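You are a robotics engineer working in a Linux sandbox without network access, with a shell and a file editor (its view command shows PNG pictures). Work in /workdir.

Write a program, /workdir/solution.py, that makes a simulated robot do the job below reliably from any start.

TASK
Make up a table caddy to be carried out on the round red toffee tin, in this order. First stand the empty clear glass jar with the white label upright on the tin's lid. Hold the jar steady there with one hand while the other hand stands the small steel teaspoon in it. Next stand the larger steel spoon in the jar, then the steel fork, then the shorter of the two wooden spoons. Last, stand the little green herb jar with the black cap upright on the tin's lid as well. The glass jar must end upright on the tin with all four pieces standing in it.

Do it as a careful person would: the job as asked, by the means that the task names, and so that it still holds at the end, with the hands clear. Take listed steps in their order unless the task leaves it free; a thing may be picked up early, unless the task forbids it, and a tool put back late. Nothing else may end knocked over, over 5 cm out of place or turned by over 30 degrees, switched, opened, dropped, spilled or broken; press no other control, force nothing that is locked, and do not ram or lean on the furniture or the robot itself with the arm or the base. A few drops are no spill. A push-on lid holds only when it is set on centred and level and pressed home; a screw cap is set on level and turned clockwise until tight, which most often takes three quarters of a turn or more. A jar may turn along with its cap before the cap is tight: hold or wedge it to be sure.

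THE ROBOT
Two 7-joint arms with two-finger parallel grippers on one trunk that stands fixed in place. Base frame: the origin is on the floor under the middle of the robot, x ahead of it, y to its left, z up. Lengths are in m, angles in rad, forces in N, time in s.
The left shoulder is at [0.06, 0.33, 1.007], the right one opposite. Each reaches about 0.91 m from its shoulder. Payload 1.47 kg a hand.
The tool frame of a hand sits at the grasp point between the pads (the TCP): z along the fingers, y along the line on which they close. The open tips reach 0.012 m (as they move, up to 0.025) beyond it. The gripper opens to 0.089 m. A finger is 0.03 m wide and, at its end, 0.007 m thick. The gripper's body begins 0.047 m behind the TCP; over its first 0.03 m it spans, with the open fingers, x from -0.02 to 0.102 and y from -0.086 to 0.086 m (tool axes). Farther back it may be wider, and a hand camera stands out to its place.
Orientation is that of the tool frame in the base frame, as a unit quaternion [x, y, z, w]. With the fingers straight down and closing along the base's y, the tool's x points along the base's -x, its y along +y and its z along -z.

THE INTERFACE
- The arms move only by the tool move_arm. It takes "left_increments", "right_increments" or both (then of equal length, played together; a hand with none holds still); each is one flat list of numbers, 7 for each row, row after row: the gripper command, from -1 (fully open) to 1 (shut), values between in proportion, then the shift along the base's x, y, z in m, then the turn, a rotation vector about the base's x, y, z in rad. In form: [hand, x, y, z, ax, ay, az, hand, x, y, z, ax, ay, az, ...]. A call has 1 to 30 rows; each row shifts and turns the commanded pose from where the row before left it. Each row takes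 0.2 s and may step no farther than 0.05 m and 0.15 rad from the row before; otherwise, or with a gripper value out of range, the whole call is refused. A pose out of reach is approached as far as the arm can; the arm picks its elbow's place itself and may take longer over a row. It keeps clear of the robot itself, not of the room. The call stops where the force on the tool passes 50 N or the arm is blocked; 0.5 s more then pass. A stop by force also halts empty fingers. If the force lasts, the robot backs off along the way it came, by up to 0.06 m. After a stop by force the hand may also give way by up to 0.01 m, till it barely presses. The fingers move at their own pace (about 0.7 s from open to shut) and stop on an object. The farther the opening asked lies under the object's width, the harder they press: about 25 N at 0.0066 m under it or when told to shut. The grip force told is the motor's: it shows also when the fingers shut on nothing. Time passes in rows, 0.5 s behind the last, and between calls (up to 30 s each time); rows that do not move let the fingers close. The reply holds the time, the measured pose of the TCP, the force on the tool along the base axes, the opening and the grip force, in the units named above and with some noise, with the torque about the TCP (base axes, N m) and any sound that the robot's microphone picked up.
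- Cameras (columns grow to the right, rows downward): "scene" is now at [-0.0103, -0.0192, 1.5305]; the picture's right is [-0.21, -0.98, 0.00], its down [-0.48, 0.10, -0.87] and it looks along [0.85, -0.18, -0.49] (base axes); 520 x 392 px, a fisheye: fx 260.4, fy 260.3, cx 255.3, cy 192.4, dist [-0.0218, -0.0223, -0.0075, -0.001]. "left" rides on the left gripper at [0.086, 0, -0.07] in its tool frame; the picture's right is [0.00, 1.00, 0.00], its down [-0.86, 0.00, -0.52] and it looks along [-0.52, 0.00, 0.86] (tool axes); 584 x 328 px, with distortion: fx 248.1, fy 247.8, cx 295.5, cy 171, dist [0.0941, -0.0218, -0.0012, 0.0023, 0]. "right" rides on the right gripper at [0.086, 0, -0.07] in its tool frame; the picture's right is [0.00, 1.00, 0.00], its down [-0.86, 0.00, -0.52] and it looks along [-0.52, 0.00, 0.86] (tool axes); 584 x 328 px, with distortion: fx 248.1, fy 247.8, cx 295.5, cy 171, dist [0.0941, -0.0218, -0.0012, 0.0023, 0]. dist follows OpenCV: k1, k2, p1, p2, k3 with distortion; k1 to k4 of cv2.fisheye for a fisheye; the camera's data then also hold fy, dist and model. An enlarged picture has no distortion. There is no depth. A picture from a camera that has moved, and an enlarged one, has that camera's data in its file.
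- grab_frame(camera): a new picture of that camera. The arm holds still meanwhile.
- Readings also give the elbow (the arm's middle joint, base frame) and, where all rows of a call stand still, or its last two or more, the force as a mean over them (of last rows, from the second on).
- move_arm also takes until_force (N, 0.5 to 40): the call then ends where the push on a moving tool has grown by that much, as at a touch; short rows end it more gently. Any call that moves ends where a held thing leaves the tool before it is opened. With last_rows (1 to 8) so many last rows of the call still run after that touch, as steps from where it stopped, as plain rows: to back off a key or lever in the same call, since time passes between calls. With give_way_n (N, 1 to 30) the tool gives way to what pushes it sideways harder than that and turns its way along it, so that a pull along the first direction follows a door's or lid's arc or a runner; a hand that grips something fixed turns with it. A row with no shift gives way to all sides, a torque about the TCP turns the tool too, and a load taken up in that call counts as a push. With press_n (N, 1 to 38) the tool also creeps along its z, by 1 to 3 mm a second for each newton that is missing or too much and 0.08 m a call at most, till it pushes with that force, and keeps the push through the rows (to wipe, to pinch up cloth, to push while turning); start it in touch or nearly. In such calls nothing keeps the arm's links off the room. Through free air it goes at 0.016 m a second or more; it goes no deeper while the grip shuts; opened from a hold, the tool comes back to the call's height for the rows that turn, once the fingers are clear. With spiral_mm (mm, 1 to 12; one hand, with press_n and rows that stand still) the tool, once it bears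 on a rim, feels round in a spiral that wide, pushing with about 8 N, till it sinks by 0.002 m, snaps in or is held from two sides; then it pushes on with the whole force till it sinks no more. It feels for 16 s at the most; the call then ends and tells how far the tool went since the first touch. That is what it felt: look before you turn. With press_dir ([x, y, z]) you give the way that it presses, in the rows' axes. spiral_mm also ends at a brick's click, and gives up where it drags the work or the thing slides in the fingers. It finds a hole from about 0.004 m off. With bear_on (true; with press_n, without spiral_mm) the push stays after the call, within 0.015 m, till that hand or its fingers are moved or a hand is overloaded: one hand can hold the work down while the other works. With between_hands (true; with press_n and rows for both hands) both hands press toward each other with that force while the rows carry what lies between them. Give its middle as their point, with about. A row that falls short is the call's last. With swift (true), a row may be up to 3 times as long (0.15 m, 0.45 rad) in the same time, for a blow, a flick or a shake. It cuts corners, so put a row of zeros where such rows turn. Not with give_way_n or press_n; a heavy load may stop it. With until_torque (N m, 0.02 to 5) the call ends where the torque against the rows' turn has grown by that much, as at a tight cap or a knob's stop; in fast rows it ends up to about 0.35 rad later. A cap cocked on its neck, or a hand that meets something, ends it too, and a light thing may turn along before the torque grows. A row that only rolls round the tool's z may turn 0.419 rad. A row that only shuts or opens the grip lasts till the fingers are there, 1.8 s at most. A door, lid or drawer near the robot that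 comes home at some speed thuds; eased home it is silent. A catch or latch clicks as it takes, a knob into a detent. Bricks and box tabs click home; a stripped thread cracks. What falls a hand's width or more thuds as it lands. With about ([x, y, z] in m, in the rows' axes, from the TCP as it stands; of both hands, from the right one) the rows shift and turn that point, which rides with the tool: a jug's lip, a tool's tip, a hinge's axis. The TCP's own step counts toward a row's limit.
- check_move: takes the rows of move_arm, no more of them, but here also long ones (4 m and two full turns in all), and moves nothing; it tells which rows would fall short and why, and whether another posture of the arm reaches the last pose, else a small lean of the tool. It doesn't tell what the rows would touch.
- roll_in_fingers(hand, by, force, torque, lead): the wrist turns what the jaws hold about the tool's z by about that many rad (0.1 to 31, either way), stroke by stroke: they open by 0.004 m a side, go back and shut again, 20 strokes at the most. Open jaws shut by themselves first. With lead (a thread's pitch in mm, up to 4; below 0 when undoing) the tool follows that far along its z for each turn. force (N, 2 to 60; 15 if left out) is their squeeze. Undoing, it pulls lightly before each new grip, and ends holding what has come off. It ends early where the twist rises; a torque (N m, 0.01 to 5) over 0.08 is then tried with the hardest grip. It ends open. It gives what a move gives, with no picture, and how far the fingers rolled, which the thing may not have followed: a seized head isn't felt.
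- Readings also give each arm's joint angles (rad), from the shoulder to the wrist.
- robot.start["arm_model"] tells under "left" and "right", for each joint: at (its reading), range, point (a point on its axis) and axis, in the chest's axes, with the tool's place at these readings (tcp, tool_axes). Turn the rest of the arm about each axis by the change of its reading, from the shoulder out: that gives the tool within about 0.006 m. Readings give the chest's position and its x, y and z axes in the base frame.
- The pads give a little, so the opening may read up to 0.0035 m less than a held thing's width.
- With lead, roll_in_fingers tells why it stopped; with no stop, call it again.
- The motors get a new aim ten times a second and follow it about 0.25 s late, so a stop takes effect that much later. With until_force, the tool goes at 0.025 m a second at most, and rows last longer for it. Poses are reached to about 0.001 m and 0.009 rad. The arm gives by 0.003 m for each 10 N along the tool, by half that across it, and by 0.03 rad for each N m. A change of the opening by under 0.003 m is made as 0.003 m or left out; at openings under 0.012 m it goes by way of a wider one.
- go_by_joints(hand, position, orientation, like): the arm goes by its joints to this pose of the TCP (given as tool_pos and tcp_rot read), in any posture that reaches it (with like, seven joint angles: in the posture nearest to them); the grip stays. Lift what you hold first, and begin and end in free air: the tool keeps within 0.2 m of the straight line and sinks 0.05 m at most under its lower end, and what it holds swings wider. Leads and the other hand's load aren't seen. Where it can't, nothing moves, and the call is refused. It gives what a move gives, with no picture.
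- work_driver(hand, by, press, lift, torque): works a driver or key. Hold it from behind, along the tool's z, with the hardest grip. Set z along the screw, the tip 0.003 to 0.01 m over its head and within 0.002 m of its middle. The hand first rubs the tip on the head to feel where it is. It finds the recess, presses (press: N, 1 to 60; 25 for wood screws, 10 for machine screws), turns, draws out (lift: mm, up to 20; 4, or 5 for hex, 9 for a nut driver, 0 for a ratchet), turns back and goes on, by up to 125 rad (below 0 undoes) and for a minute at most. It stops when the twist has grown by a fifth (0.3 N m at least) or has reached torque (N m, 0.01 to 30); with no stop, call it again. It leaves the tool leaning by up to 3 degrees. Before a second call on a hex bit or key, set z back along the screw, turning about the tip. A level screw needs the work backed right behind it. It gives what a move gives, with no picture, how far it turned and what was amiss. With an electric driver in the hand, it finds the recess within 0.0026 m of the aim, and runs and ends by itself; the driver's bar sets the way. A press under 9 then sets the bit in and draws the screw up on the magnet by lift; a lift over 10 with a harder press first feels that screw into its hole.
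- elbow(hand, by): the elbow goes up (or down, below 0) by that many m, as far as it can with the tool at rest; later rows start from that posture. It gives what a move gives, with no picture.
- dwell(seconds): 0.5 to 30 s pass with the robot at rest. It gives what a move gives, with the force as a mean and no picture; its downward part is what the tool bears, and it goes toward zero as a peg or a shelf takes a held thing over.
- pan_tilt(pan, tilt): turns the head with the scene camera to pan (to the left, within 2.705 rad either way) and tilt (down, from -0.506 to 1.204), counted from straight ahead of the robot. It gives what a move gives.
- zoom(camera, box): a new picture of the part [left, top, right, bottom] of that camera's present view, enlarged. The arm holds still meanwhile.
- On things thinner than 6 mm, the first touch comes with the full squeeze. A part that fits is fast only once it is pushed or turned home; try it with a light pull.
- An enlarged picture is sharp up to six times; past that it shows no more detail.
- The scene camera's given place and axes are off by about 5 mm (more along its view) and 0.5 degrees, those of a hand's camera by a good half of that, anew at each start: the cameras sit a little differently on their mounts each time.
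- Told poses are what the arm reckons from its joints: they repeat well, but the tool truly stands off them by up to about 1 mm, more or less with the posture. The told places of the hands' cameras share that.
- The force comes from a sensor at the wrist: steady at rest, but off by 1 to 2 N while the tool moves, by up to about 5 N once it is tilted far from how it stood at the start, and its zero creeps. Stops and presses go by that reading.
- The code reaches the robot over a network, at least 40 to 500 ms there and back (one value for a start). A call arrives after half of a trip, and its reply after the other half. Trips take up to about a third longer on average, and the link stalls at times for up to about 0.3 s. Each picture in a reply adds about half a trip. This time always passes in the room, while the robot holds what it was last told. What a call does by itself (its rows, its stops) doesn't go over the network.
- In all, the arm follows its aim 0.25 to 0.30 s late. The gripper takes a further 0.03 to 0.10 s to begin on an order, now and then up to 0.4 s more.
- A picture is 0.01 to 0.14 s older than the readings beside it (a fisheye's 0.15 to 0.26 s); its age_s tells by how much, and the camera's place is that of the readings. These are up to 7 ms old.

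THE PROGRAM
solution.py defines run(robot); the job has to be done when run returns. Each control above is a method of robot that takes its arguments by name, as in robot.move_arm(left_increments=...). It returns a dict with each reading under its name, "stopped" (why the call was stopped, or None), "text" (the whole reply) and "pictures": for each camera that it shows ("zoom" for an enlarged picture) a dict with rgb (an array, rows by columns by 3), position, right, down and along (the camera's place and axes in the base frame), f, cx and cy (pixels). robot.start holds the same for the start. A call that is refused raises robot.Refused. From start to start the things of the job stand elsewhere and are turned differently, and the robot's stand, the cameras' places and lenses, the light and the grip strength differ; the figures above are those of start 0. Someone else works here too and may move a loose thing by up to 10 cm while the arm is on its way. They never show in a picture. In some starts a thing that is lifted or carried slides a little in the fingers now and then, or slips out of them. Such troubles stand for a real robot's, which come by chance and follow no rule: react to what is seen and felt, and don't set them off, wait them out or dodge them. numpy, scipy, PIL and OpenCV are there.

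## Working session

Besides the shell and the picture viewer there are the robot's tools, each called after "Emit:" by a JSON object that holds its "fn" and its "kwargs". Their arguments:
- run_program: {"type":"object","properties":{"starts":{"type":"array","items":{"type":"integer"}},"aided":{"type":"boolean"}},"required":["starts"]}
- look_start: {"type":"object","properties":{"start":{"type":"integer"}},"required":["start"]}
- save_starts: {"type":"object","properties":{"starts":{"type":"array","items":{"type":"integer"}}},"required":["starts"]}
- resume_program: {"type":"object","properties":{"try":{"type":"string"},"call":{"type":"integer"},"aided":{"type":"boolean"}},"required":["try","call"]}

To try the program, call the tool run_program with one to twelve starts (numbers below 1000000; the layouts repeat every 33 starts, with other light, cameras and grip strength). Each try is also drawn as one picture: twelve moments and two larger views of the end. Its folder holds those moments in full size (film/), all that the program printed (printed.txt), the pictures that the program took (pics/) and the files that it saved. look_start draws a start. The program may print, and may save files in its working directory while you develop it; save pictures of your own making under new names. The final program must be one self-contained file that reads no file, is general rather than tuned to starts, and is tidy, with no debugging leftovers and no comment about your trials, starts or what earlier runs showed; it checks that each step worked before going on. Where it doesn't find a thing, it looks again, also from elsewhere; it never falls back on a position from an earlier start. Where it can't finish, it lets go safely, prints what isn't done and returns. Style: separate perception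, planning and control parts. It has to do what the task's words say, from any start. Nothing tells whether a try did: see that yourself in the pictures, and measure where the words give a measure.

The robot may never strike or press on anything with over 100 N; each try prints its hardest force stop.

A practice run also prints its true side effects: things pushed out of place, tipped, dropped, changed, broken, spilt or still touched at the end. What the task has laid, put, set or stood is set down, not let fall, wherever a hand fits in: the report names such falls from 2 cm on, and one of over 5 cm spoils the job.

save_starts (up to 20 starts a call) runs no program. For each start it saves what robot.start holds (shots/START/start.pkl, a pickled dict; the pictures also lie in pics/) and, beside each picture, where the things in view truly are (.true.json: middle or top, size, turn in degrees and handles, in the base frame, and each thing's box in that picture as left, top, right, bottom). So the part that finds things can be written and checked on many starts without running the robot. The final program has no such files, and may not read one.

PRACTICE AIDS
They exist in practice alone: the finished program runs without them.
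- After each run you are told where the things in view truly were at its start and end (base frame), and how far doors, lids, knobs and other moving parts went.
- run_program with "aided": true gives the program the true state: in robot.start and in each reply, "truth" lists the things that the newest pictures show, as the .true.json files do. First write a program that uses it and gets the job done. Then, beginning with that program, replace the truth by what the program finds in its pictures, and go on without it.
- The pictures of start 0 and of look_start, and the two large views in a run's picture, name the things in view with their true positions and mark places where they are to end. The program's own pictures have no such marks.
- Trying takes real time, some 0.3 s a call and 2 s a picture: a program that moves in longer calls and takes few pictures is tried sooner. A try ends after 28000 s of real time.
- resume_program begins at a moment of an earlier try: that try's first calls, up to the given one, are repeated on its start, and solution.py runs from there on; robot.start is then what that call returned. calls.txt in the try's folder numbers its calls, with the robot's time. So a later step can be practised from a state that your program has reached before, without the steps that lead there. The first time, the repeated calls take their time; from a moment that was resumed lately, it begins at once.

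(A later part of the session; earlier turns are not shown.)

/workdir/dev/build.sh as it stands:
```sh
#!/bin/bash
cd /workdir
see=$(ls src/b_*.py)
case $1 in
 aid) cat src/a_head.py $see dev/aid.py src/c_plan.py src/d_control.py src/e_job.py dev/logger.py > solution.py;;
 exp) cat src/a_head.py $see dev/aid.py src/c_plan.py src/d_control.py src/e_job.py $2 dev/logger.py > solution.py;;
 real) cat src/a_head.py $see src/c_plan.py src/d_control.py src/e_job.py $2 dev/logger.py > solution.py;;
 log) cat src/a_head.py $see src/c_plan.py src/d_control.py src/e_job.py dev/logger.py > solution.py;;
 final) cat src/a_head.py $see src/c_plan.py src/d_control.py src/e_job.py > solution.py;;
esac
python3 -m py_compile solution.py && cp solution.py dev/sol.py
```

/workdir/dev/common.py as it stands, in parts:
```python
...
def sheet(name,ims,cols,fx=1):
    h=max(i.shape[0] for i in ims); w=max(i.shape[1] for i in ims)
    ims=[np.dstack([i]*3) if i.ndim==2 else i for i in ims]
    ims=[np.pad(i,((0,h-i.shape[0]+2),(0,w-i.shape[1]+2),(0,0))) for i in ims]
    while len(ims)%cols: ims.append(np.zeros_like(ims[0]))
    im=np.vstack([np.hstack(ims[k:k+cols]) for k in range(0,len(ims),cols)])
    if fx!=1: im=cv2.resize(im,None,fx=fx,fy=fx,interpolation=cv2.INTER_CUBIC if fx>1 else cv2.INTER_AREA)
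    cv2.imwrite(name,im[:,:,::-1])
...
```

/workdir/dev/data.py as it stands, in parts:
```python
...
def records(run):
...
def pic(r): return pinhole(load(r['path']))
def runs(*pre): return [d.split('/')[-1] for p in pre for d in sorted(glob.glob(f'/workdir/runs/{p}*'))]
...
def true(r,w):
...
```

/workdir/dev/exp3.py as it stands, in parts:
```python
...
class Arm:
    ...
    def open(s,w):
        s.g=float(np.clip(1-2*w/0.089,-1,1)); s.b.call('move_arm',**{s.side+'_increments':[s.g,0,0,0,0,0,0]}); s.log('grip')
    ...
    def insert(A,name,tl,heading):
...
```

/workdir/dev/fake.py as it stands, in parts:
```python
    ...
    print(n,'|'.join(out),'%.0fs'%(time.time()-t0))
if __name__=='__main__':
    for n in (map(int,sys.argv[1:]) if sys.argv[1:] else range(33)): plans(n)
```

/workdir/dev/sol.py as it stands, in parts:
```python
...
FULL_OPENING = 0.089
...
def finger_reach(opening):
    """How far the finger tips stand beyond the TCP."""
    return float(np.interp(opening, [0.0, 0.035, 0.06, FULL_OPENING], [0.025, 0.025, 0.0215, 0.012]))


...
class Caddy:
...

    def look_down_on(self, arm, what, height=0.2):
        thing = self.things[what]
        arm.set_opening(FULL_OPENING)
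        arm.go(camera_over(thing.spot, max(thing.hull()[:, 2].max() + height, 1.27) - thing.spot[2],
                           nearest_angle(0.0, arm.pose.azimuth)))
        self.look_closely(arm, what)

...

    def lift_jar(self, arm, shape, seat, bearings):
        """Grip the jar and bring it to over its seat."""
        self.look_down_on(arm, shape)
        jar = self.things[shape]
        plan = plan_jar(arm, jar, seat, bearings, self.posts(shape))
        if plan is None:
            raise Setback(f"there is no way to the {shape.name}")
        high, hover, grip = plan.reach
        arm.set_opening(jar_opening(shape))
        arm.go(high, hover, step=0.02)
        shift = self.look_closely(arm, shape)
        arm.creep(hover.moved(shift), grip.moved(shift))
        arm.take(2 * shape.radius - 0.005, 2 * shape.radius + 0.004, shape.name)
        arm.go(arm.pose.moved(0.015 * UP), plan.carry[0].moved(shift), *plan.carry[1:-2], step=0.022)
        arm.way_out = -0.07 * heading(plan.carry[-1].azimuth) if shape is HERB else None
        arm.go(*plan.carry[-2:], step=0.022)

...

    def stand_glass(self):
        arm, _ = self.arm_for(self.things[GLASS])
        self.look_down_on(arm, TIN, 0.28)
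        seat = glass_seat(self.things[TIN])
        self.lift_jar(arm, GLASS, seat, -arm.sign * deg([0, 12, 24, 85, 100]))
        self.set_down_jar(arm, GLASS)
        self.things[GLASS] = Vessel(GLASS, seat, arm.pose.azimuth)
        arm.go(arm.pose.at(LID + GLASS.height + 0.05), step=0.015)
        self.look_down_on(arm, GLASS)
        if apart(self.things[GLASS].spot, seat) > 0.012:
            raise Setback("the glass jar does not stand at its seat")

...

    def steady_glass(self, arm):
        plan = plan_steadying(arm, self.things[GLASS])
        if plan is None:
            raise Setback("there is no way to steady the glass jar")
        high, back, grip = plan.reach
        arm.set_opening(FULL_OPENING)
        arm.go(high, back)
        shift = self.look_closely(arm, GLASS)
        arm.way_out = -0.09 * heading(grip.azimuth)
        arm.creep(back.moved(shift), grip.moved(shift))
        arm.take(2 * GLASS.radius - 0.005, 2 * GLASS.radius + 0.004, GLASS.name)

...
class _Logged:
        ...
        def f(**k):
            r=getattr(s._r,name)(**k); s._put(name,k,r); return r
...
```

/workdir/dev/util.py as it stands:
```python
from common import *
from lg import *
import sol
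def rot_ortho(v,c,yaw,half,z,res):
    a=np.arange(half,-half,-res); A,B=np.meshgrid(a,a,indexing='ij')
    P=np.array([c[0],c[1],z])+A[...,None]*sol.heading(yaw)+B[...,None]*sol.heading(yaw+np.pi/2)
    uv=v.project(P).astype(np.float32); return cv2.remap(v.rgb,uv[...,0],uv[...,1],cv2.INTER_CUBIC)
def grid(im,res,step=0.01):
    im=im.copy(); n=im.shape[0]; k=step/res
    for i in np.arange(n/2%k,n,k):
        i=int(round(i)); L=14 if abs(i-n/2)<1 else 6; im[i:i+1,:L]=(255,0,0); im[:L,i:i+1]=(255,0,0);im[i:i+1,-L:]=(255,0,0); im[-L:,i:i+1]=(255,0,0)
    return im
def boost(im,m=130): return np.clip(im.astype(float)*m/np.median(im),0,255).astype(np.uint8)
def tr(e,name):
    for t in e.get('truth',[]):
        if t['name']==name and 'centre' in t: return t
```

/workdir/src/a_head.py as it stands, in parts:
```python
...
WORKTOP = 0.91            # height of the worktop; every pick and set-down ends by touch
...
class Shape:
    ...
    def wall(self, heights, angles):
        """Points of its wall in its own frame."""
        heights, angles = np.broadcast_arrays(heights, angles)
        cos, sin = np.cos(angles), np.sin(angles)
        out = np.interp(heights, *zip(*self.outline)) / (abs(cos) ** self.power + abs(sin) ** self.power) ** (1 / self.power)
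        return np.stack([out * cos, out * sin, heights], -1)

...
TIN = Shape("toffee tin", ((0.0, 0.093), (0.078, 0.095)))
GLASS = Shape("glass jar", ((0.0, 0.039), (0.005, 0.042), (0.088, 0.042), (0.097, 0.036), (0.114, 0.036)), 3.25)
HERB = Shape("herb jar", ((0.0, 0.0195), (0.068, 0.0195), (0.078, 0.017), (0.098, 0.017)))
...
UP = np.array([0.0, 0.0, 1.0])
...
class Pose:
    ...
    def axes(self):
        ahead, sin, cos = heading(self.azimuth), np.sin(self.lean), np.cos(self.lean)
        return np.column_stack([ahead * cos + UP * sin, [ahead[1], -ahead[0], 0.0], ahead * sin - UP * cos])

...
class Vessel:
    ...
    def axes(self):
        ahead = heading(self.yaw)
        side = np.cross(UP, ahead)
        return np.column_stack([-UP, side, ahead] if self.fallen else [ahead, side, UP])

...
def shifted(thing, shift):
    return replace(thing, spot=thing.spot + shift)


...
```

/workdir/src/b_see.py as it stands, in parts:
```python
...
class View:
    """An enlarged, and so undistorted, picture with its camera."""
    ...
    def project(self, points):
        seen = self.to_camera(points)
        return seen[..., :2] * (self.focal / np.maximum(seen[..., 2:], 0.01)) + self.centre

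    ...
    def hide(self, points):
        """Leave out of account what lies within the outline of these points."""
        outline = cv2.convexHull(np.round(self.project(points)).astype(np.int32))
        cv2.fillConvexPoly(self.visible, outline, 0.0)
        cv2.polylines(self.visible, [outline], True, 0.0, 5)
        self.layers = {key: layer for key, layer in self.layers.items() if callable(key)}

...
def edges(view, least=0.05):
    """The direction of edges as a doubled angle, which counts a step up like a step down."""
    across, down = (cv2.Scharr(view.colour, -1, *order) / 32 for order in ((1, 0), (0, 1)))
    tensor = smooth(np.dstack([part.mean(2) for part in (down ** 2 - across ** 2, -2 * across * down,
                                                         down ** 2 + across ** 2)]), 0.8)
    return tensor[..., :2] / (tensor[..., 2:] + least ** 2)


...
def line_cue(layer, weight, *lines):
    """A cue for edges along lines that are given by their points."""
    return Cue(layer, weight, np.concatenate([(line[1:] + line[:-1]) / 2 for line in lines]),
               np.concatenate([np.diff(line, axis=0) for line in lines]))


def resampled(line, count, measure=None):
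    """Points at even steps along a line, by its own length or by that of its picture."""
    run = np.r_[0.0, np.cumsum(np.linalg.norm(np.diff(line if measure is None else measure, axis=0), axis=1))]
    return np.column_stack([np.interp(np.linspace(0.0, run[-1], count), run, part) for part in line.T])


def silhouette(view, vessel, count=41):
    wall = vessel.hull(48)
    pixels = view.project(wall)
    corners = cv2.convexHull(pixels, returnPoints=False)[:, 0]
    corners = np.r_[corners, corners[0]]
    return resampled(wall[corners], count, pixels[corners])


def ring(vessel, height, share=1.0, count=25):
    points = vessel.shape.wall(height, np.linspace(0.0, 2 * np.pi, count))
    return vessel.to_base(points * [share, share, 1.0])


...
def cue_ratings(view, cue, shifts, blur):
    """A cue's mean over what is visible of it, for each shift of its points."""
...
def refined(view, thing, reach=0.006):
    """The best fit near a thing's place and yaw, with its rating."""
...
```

View /workdir/dev/v.png

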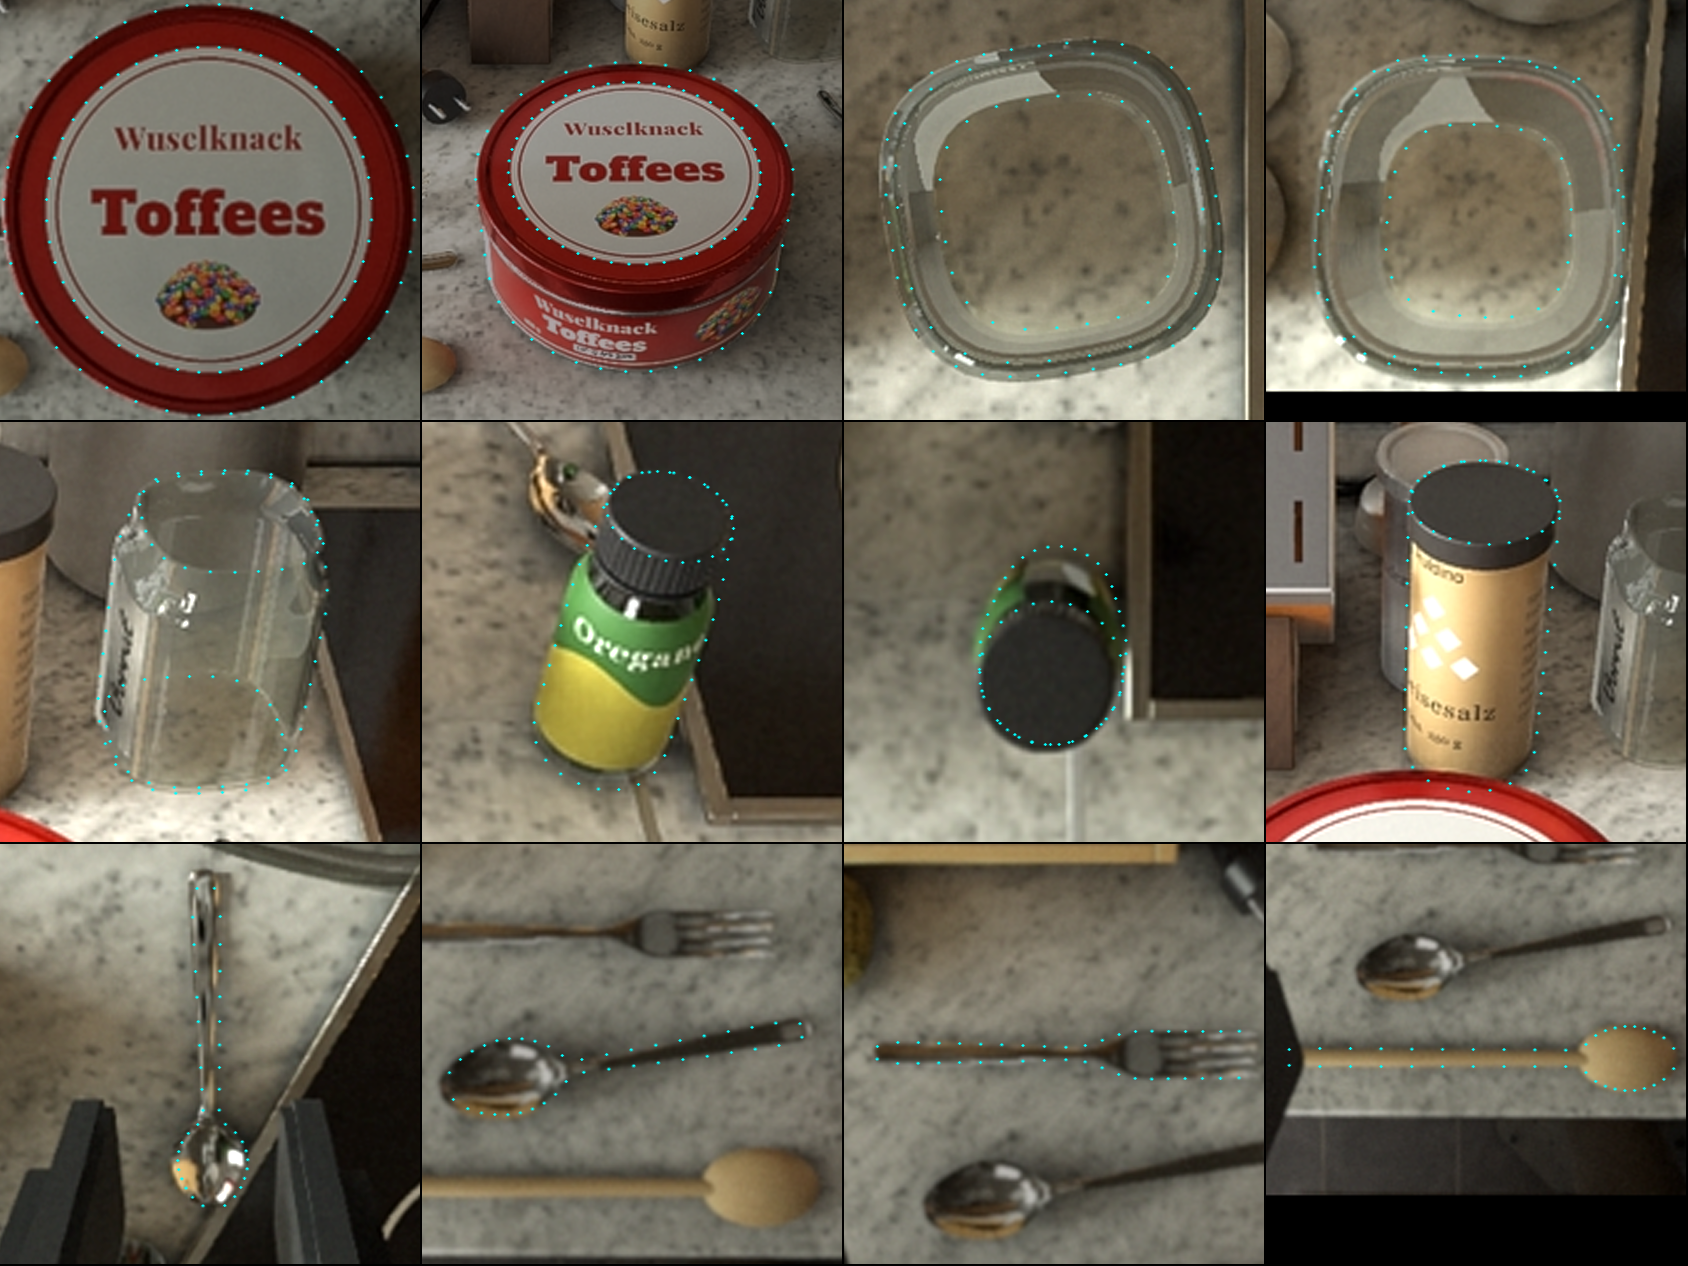

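```bash
cd /workdir/dev; cat > /tmp/a.py <<'E'
import sys; sys.path.insert(0,'/workdir/dev')
from data import *
# mean picture of the fingers over all runs, and a few single ones, with the nominal finger lines
def tool(r):
    l=r['last']; s=r['cam']; return np.array(l[s+'_tool_pos']),Rotation.from_quat(l[s+'_tcp_rot']).as_matrix()
ims=[]
for run,i in (('011_start48',4),('011_start48',5),('011_start43',5),('011_start53',7),('011_start36',10),('011_start59',10)):
    r=records(run)[i]; v=View(pic(r)); p,M=tool(r); k=3
    im=cv2.resize((255*(v.rgb/255.)**0.6).astype(np.uint8),None,fx=k,fy=k,interpolation=cv2.INTER_CUBIC); h=r['last'][r['cam']+'_finger_gap']/2
    for s in (-1,1):
        L=np.array([(-.015,h,-.025),(-.015,h,.012),(.015,h,.012),(.015,h+.007,.012),(.015,h+.007,-.002),(.015,h+.012,-.002),(.015,h+.012,-.016)])*[1,s,1]
        for q in resampled(L,30): cv2.circle(im,tuple(int(x) for x in np.round(((v.project(p+M@q)+.5)*k-.5)*16)),18,(0,255,255),-1,cv2.LINE_AA,4)
    ims.append(np.hstack([im[190*k:,90*k:230*k],im[190*k:,365*k:505*k]]))
sheet('/workdir/dev/v.png',ims,2)
E
python3 /tmp/a.py
```

```text
(no output)
```

View /workdir/dev/v.png

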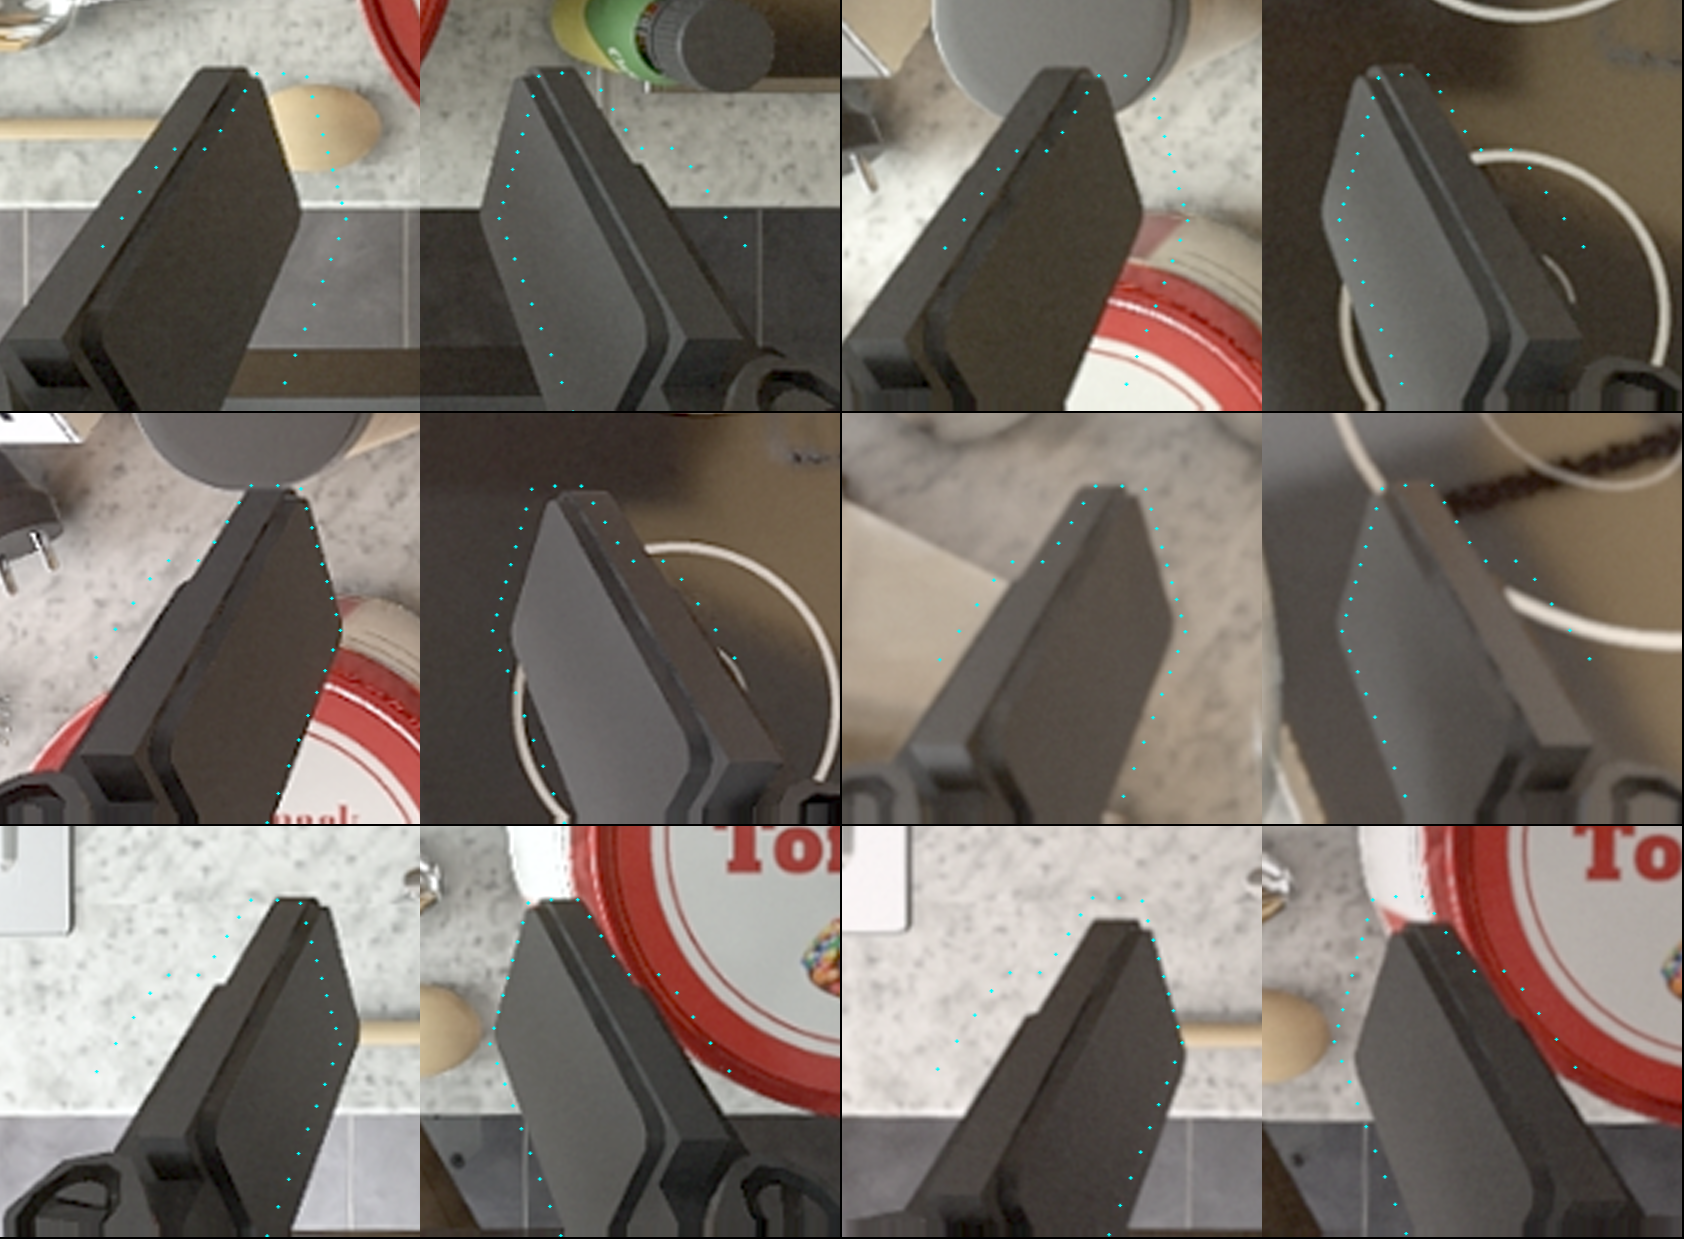

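```bash
cd /workdir; cat > src/b_see2.py <<'E'


# ======================================================================================
# Perception: the cameras
# ======================================================================================


def finger_lines(gap):
    """The outlines of the two finger tips as the hand's camera sees them, in the tool frame."""
    half, tip = gap / 2, finger_reach(gap)
    line = np.array([(-0.015, half, tip - 0.034), (-0.015, half, tip - 0.0005), (0.015, half, tip - 0.0005),
                     (0.015, half + 0.007, tip), (0.015, half + 0.007, tip - 0.014), (0.015, half + 0.008, tip - 0.028)])
    return [resampled(line * [1, side, 1], 34) for side in (-1, 1)]


def finger_outlines(gap):
    """Points that enclose each finger with its links, in the tool frame."""
    half, tip = gap / 2, finger_reach(gap)
    return [np.array([(x, side * (half + out), tip - back) for x in (-0.015, 0.015)
                      for out, back in ((0.0, 0.0), (0.008, 0.0), (0.0, 0.06), (0.03, 0.04))]) for side in (-1, 1)]


class HandCamera:
    """It sits a little off its told place; where it sees its own fingers tells how far."""
    OFFSETS = np.array(list(product(np.arange(-18, 19) * 0.0006, repeat=3)))

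    def __init__(self):
        self.evidence = -20.0 * (self.OFFSETS ** 2).sum(1)

    def view(self, picture, point, axes, gap):
        view = View(picture)
        if gap > FULL_OPENING - 0.002:
            cue = line_cue(faint_edges, 1.0, *(point + line @ axes.T for line in finger_lines(gap)))
            self.evidence += np.concatenate([cue_ratings(view, cue, -part @ axes.T, 0.0006)
                                             for part in np.array_split(self.OFFSETS, 4)])
        view.place = view.place + axes @ self.OFFSETS[self.evidence.argmax()]
        for outline in finger_outlines(gap):
            view.hide(point + outline @ axes.T)
        return view
E
dev/build.sh aid; cd dev; cat >> data.py <<'E'
def tool(r):
    l=r['last']; s=r['cam']; return np.array(l[s+'_tool_pos']),Rotation.from_quat(l[s+'_tcp_rot']).as_matrix(),l[s+'_finger_gap']
def views(run):
    """calibrated views of a run"""
    C={'left':HandCamera(),'right':HandCamera()}; out=[]; R=records(run)
    for r in R:
        if r['cam']=='scene':
            if r['box']: out.append((r,View(pic(r))))
        elif r['box'] and r['box'][0]>0:
            v=View(pic(r)); c=C[r['cam']]; v.place=v.place+tool(r)[1]@c.OFFSETS[c.evidence.argmax()]; out.append((r,v))
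        else:
            c=C[r['cam']]; out.append((r,c.view(pic(r),*tool(r)))); r['off']=c.OFFSETS[c.evidence.argmax()]; r['ev']=c.evidence.max()
    return out
E
cat > /tmp/a.py <<'E'
import sys; sys.path.insert(0,'/workdir/dev')
from data import *
np.set_printoptions(suppress=True,linewidth=200,formatter={'float':lambda x:'%5.1f'%x})
E=[]
for run in runs('011'):
    V=views(run); s=run[9:]; e=[]
    s+=' off '+' '.join(str(V[i][0]['off']*1e3) for i in (2,6,7))+' L'+str(V[9][0]['off']*1e3)
    for i,w in ((3,TIN),(4,GLASS),(5,GLASS),(6,GLASS),(7,HERB)):
        r,v=V[i]; t=true(r,w); q,f=refined(v,t,0.008); d=(f.spot-t.spot)*1e3; e+=[d[0],d[1]]+([np.degrees(f.yaw-t.yaw)] if w is GLASS else [])
    print(s,'\n    ',np.array(e)); E.append(e)
print(np.mean(E,0));print(np.std(E,0))
E
time python3 /tmp/a.py
```

```text
36 off [ -1.2   0.6   3.6] [ -1.2   0.6   3.6] [ -1.2   0.6   3.6] L[  2.4  -1.8  -2.4] 
     [  2.0   0.0   1.4   0.6  -3.6   1.8  -0.2   2.4   1.0  -0.6   0.2  11.0   0.4]
38 off [ -1.2   1.8  -0.6] [ -1.2   2.4  -1.8] [ -1.2   1.8  -1.2] L[  1.2   0.0  -0.6] 
     [  2.0   0.0   1.6  -1.0  -6.7   2.0   0.0   0.0   1.2   1.4  -4.8   5.4  -1.0]
41 off [ -3.6   1.2   8.4] [ -3.6   0.6   7.8] [ -3.6   0.6   7.8] L[  2.4   0.6   4.8] 
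     [  1.4   0.6   2.6   1.6   6.0   1.4   1.0   1.0   0.8   0.4   0.7  11.0   0.0]
43 off [ -1.2  -1.2   2.4] [ -1.8  -1.2   1.8] [ -1.8  -1.2   1.8] L[  0.6  -1.2   1.2] 
     [ -0.4  -0.4  -0.6  -0.6   6.7   0.4  -1.4  -1.9   0.4  -0.4  -2.1   2.0   0.4]
45 off [ -2.4  -0.6   2.4] [ -1.8  -0.6   1.8] [ -1.8  -0.6   1.8] L[ -4.2  -1.8   6.0] 
     [  0.6   1.4  -2.0  -7.0   5.5   0.6   1.4  -2.9   1.0   0.0   1.7   9.6   1.0]
48 off [ -4.2   4.8   4.2] [ -4.2   4.8   2.4] [ -4.2   4.8   2.4] L[ -3.0   2.4   3.0] 
     [  1.4   0.6  -0.6   2.0  -6.7   0.4   0.4   1.4   1.0  -1.0   2.9   3.4  -0.6]
50 off [ -6.6   1.8   6.0] [ -6.0   1.8   6.0] [ -6.0   1.8   6.6] L[  1.8   2.4  -4.2] 
     [  0.0  -0.6  -2.0  -1.6  -1.2  -1.0  -1.0  -1.7  -4.4   0.6   4.5   9.4  -0.2]
53 off [ -1.8   0.6   1.2] [ -1.2   1.2   0.6] [ -1.2   1.2   0.6] L[ -1.2   0.6   2.4] 
     [  0.0  -1.0  -3.4  -4.4   5.5  -0.6  -0.6   1.0  -2.4  -2.4   0.7   3.0  -2.0]
56 off [ -2.4   3.6   5.4] [ -2.4   3.6   4.8] [ -2.4   3.6   4.8] L[  1.8  -3.6   1.8] 
     [  1.4   1.0   0.0   0.6  -1.2   1.0  -5.4  -4.1  -0.6  -2.6  -5.3  10.6   1.0]
59 off [  1.2   3.0  -1.2] [  1.2   3.0  -1.8] [  1.2   3.0  -1.8] L[  0.6  -1.8   3.6] 
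     [  0.6   1.6  -0.6   1.0   3.8   0.0   1.6   2.6  -0.4  -6.0   4.8   3.0   0.0]
62 off [ -1.8  -1.2  -2.4] [ -1.2  -1.2  -1.2] [ -1.2  -1.2  -1.2] L[ -3.0  -0.6   4.2] 
     [  1.4   0.0   0.6  -0.4   2.9   0.6  -0.4   2.1   0.0  -1.4   1.7   3.0   0.4]
65 off [  1.2  -0.6   3.6] [  0.6   0.0   3.6] [  0.6   0.0   3.6] L[ -5.4  -3.0   3.6] 
     [  0.0  -1.0   0.6  -1.0   5.5  -1.0  -1.0   2.9  -0.6  -0.6   0.0   9.4  -0.4]
[  0.9   0.2  -0.2  -0.9   1.4   0.5  -0.5   0.2  -0.3  -1.0   0.4   6.7  -0.1]
[  0.8   0.8   1.6   2.5   4.8   1.0   1.7   2.2   1.6   1.9   3.0   3.5   0.8]
real	0m12.769s
user	0m13.106s
sys	0m0.592s
```

```bash
cd /workdir/dev; sed -i 's/    half, tip = gap \/ 2, finger_reach(gap)\n    line/XX/' ../src/b_see2.py; python3 - <<'E'
s=open('/workdir/src/b_see2.py').read()
s=s.replace('''    half, tip = gap / 2, finger_reach(gap)
    line =''','''    half, tip = gap / 2 + 0.0012, finger_reach(gap)
    line =''')
open('/workdir/src/b_see2.py','w').write(s)
E
./build.sh aid; cat > /tmp/a.py <<'E'
import sys; sys.path.insert(0,'/workdir/dev')
from data import *
from util import rot_ortho,boost
ims=[];O=[];pol=[]
for run in runs('011'):
    V=views(run); O+=[V[7][0]['off'],V[9][0]['off']]
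    r,v=V[5]; t=true(r,GLASS)
    im=boost(rot_ortho(v,t.spot,t.yaw,0.052,WORKTOP+0.088,0.00025),110)
    for p in GLASS.wall(0.088,np.linspace(0,2*np.pi,49)): cv2.circle(im,(int((0.052-p[1])/0.00025*16),int((0.052-p[0])/0.00025*16)),14,(0,255,255),-1,cv2.LINE_AA,4)
    ims.append(im)
print((np.mean(O,0)*1e3).round(1),(np.std(O,0)*1e3).round(1))
sheet('/workdir/dev/v.png',ims,4)
E
python3 /tmp/a.py
```

```text
[0.7 0.3 0.2] [2.5 2.1 3.3]
```

View /workdir/dev/v.png

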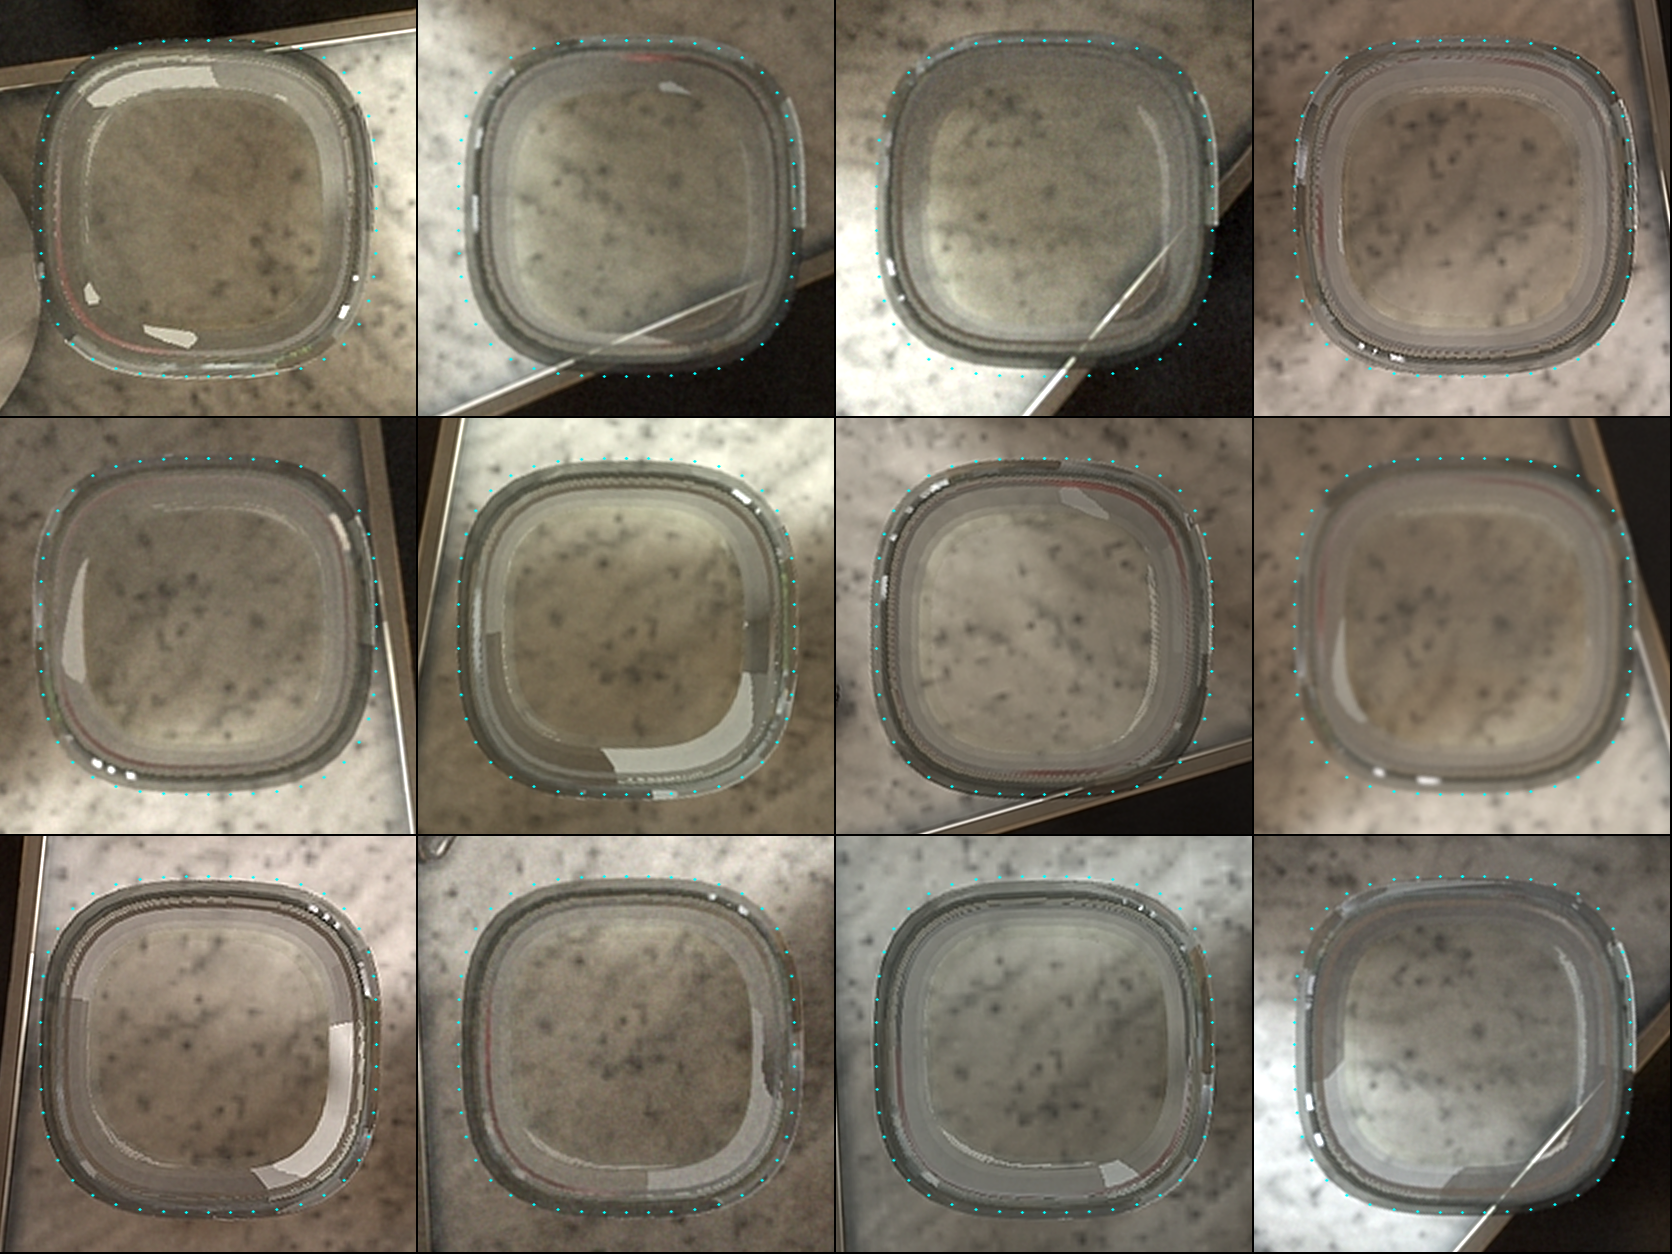

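```bash
cd /workdir/dev; cat > /tmp/g.py <<'E'
import sys; sys.path.insert(0,'/workdir/dev')
from data import *
import pickle
np.set_printoptions(suppress=True,linewidth=200,formatter={'float':lambda x:'%5.1f'%x})
G={'top':[],'zoom':[],'hover':[],'lid':[],'side':[]}
for run in runs('011'):
    V=views(run); G['top'].append(V[4]); G['zoom'].append(V[5]); G['hover'].append(V[6])
for run in runs('010','007'):
    for r,v in views(run):
        t=true(r,GLASS)
        if r['cam']=='scene' or t is None or t.fallen: continue
        if 'steady_glass' in r['fn']: G['side'].append((r,v))
        elif 'look_down_on' in r['fn'] and t.spot[2]>0.95 and 'stand_glass' in r['fn'] and 'lift_jar' not in r['fn']: G['lid'].append((r,v))
        elif 'lift_jar' in r['fn'] and 'stand_glass' in r['fn']: G['top' if 'look_down_on' in r['fn'] else 'hover'].append((r,v))
print({k:len(x) for k,x in G.items()})
def test(name,f):
    sol.glass_cues=f; s=name.ljust(22)
    for k,L in G.items():
        E=[]
        for r,v in L:
            t=true(r,GLASS); t0=replace(shifted(t,[0.003,-0.002,0]),yaw=t.yaw+0.08); q,g=refined(v,t0,0.008); d=(g.spot-t.spot)*1e3; y=tool(r)[1][:,1]
            E.append([d@y,d@np.cross(UP,y),np.degrees(g.yaw-t.yaw),q])
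        E=np.array(E); s+='|%s lat %.1f/%.1f lon %.1f yaw %.1f/%.0f q%.2f'%(k,np.sqrt((E[:,0]**2).mean()),abs(E[:,0]).max(),np.sqrt((E[:,1]**2).mean()),np.sqrt((E[:,2]**2).mean()),abs(E[:,2]).max(),E[:,3].min())
    print(s,flush=True)
def mk(least,out,wo,wr,wf,n=121):
    lay=lambda v: edges(v,least)
    def f(view,g):
        o=silhouette(view,g,n); m=o.mean(0); u=(o-m); ray=m-view.place; ray/=np.linalg.norm(ray); u-=np.outer(u@ray,ray); u/=np.linalg.norm(u,axis=1,keepdims=True)
        return [line_cue(lay,0.7,o),line_cue(lay,-wo,o+out*u),line_cue(lay,wr,ring(g,GLASS.height-0.001,0.98,n)),line_cue(lay,wf,ring(g,0.003,0.95,n))]
    return f
if __name__=='__main__':
  for a in ((0.02,0.004,0.3,0.4,0.2),(0.02,0.0025,0.5,0.4,0.2),(0.04,0.0025,0.5,0.4,0.2),(0.04,0.004,0.5,0.4,0.2),(0.08,0.003,0.5,0.4,0.2),(0.04,0.003,0.5,0.4,0.0),(0.04,0.003,0.5,0.7,0.2),(0.01,0.003,0.5,0.4,0.2)): test(str(a),mk(*a))
E
time python3 /tmp/g.py
```

```text
{'top': 16, 'zoom': 12, 'hover': 16, 'lid': 4, 'side': 7}
(0.02, 0.004, 0.3, 0.4, 0.2)|top lat 1.1/2.4 lon 1.2 yaw 3.0/8 q0.74|zoom lat 0.8/1.4 lon 1.3 yaw 0.9/2 q0.79|hover lat 0.9/1.9 lon 3.2 yaw 4.0/12 q0.54|lid lat 1.1/1.6 lon 1.2 yaw 1.6/3 q0.86|side lat 1.6/2.4 lon 5.2 yaw 7.7/12 q0.45
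(0.02, 0.0025, 0.5, 0.4, 0.2)|top lat 0.9/2.4 lon 1.0 yaw 3.5/9 q0.61|zoom lat 0.8/1.4 lon 1.2 yaw 0.9/2 q0.74|hover lat 0.7/1.9 lon 2.4 yaw 4.7/17 q0.48|lid lat 1.0/1.4 lon 1.0 yaw 1.8/3 q0.68|side lat 1.6/2.3 lon 5.4 yaw 6.8/15 q0.34
(0.04, 0.0025, 0.5, 0.4, 0.2)|top lat 0.9/2.0 lon 1.0 yaw 3.1/8 q0.47|zoom lat 0.8/1.4 lon 1.2 yaw 0.8/1 q0.55|hover lat 0.8/1.9 lon 2.4 yaw 3.5/12 q0.37|lid lat 0.8/1.0 lon 1.1 yaw 1.9/3 q0.61|side lat 1.8/3.0 lon 2.7 yaw 9.2/15 q0.25
(0.04, 0.004, 0.5, 0.4, 0.2)|top lat 1.2/2.4 lon 1.3 yaw 3.0/8 q0.54|zoom lat 0.8/1.4 lon 1.3 yaw 0.8/1 q0.58|hover lat 1.1/2.5 lon 3.1 yaw 3.6/12 q0.40|lid lat 0.9/1.6 lon 1.3 yaw 2.0/3 q0.69|side lat 1.9/2.9 lon 4.6 yaw 8.9/13 q0.33
(0.08, 0.003, 0.5, 0.4, 0.2)|top lat 1.9/6.6 lon 1.3 yaw 4.2/13 q0.32|zoom lat 0.8/1.4 lon 1.2 yaw 1.0/2 q0.33|hover lat 1.1/3.0 lon 2.0 yaw 3.9/12 q0.25|lid lat 0.9/1.4 lon 1.3 yaw 2.0/3 q0.50|side lat 2.2/3.2 lon 2.8 yaw 11.7/18 q0.20
(0.04, 0.003, 0.5, 0.4, 0.0)|top lat 0.9/2.0 lon 1.2 yaw 3.2/8 q0.46|zoom lat 0.8/1.4 lon 1.3 yaw 1.0/2 q0.53|hover lat 0.8/1.9 lon 2.9 yaw 3.7/12 q0.37|lid lat 0.7/1.0 lon 1.1 yaw 2.1/3 q0.58|side lat 1.8/3.0 lon 4.7 yaw 9.4/14 q0.24
(0.04, 0.003, 0.5, 0.7, 0.2)|top lat 0.9/2.0 lon 1.1 yaw 2.9/8 q0.66|zoom lat 0.8/1.4 lon 1.2 yaw 0.8/1 q0.71|hover lat 0.8/1.9 lon 3.2 yaw 3.6/12 q0.50|lid lat 0.9/1.4 lon 1.1 yaw 2.6/3 q0.84|side lat 2.1/3.2 lon 8.4 yaw 8.8/13 q0.35
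(0.01, 0.003, 0.5, 0.4, 0.2)|top lat 0.9/2.4 lon 1.2 yaw 3.3/9 q0.72|zoom lat 0.9/1.4 lon 1.2 yaw 1.0/2 q0.86|hover lat 0.8/1.9 lon 2.1 yaw 5.1/17 q0.55|lid lat 1.0/1.6 lon 1.2 yaw 2.8/4 q0.74|side lat 1.3/2.0 lon 5.2 yaw 6.3/12 q0.44
real	0m45.084s
user	0m41.554s
sys	0m4.507s
```

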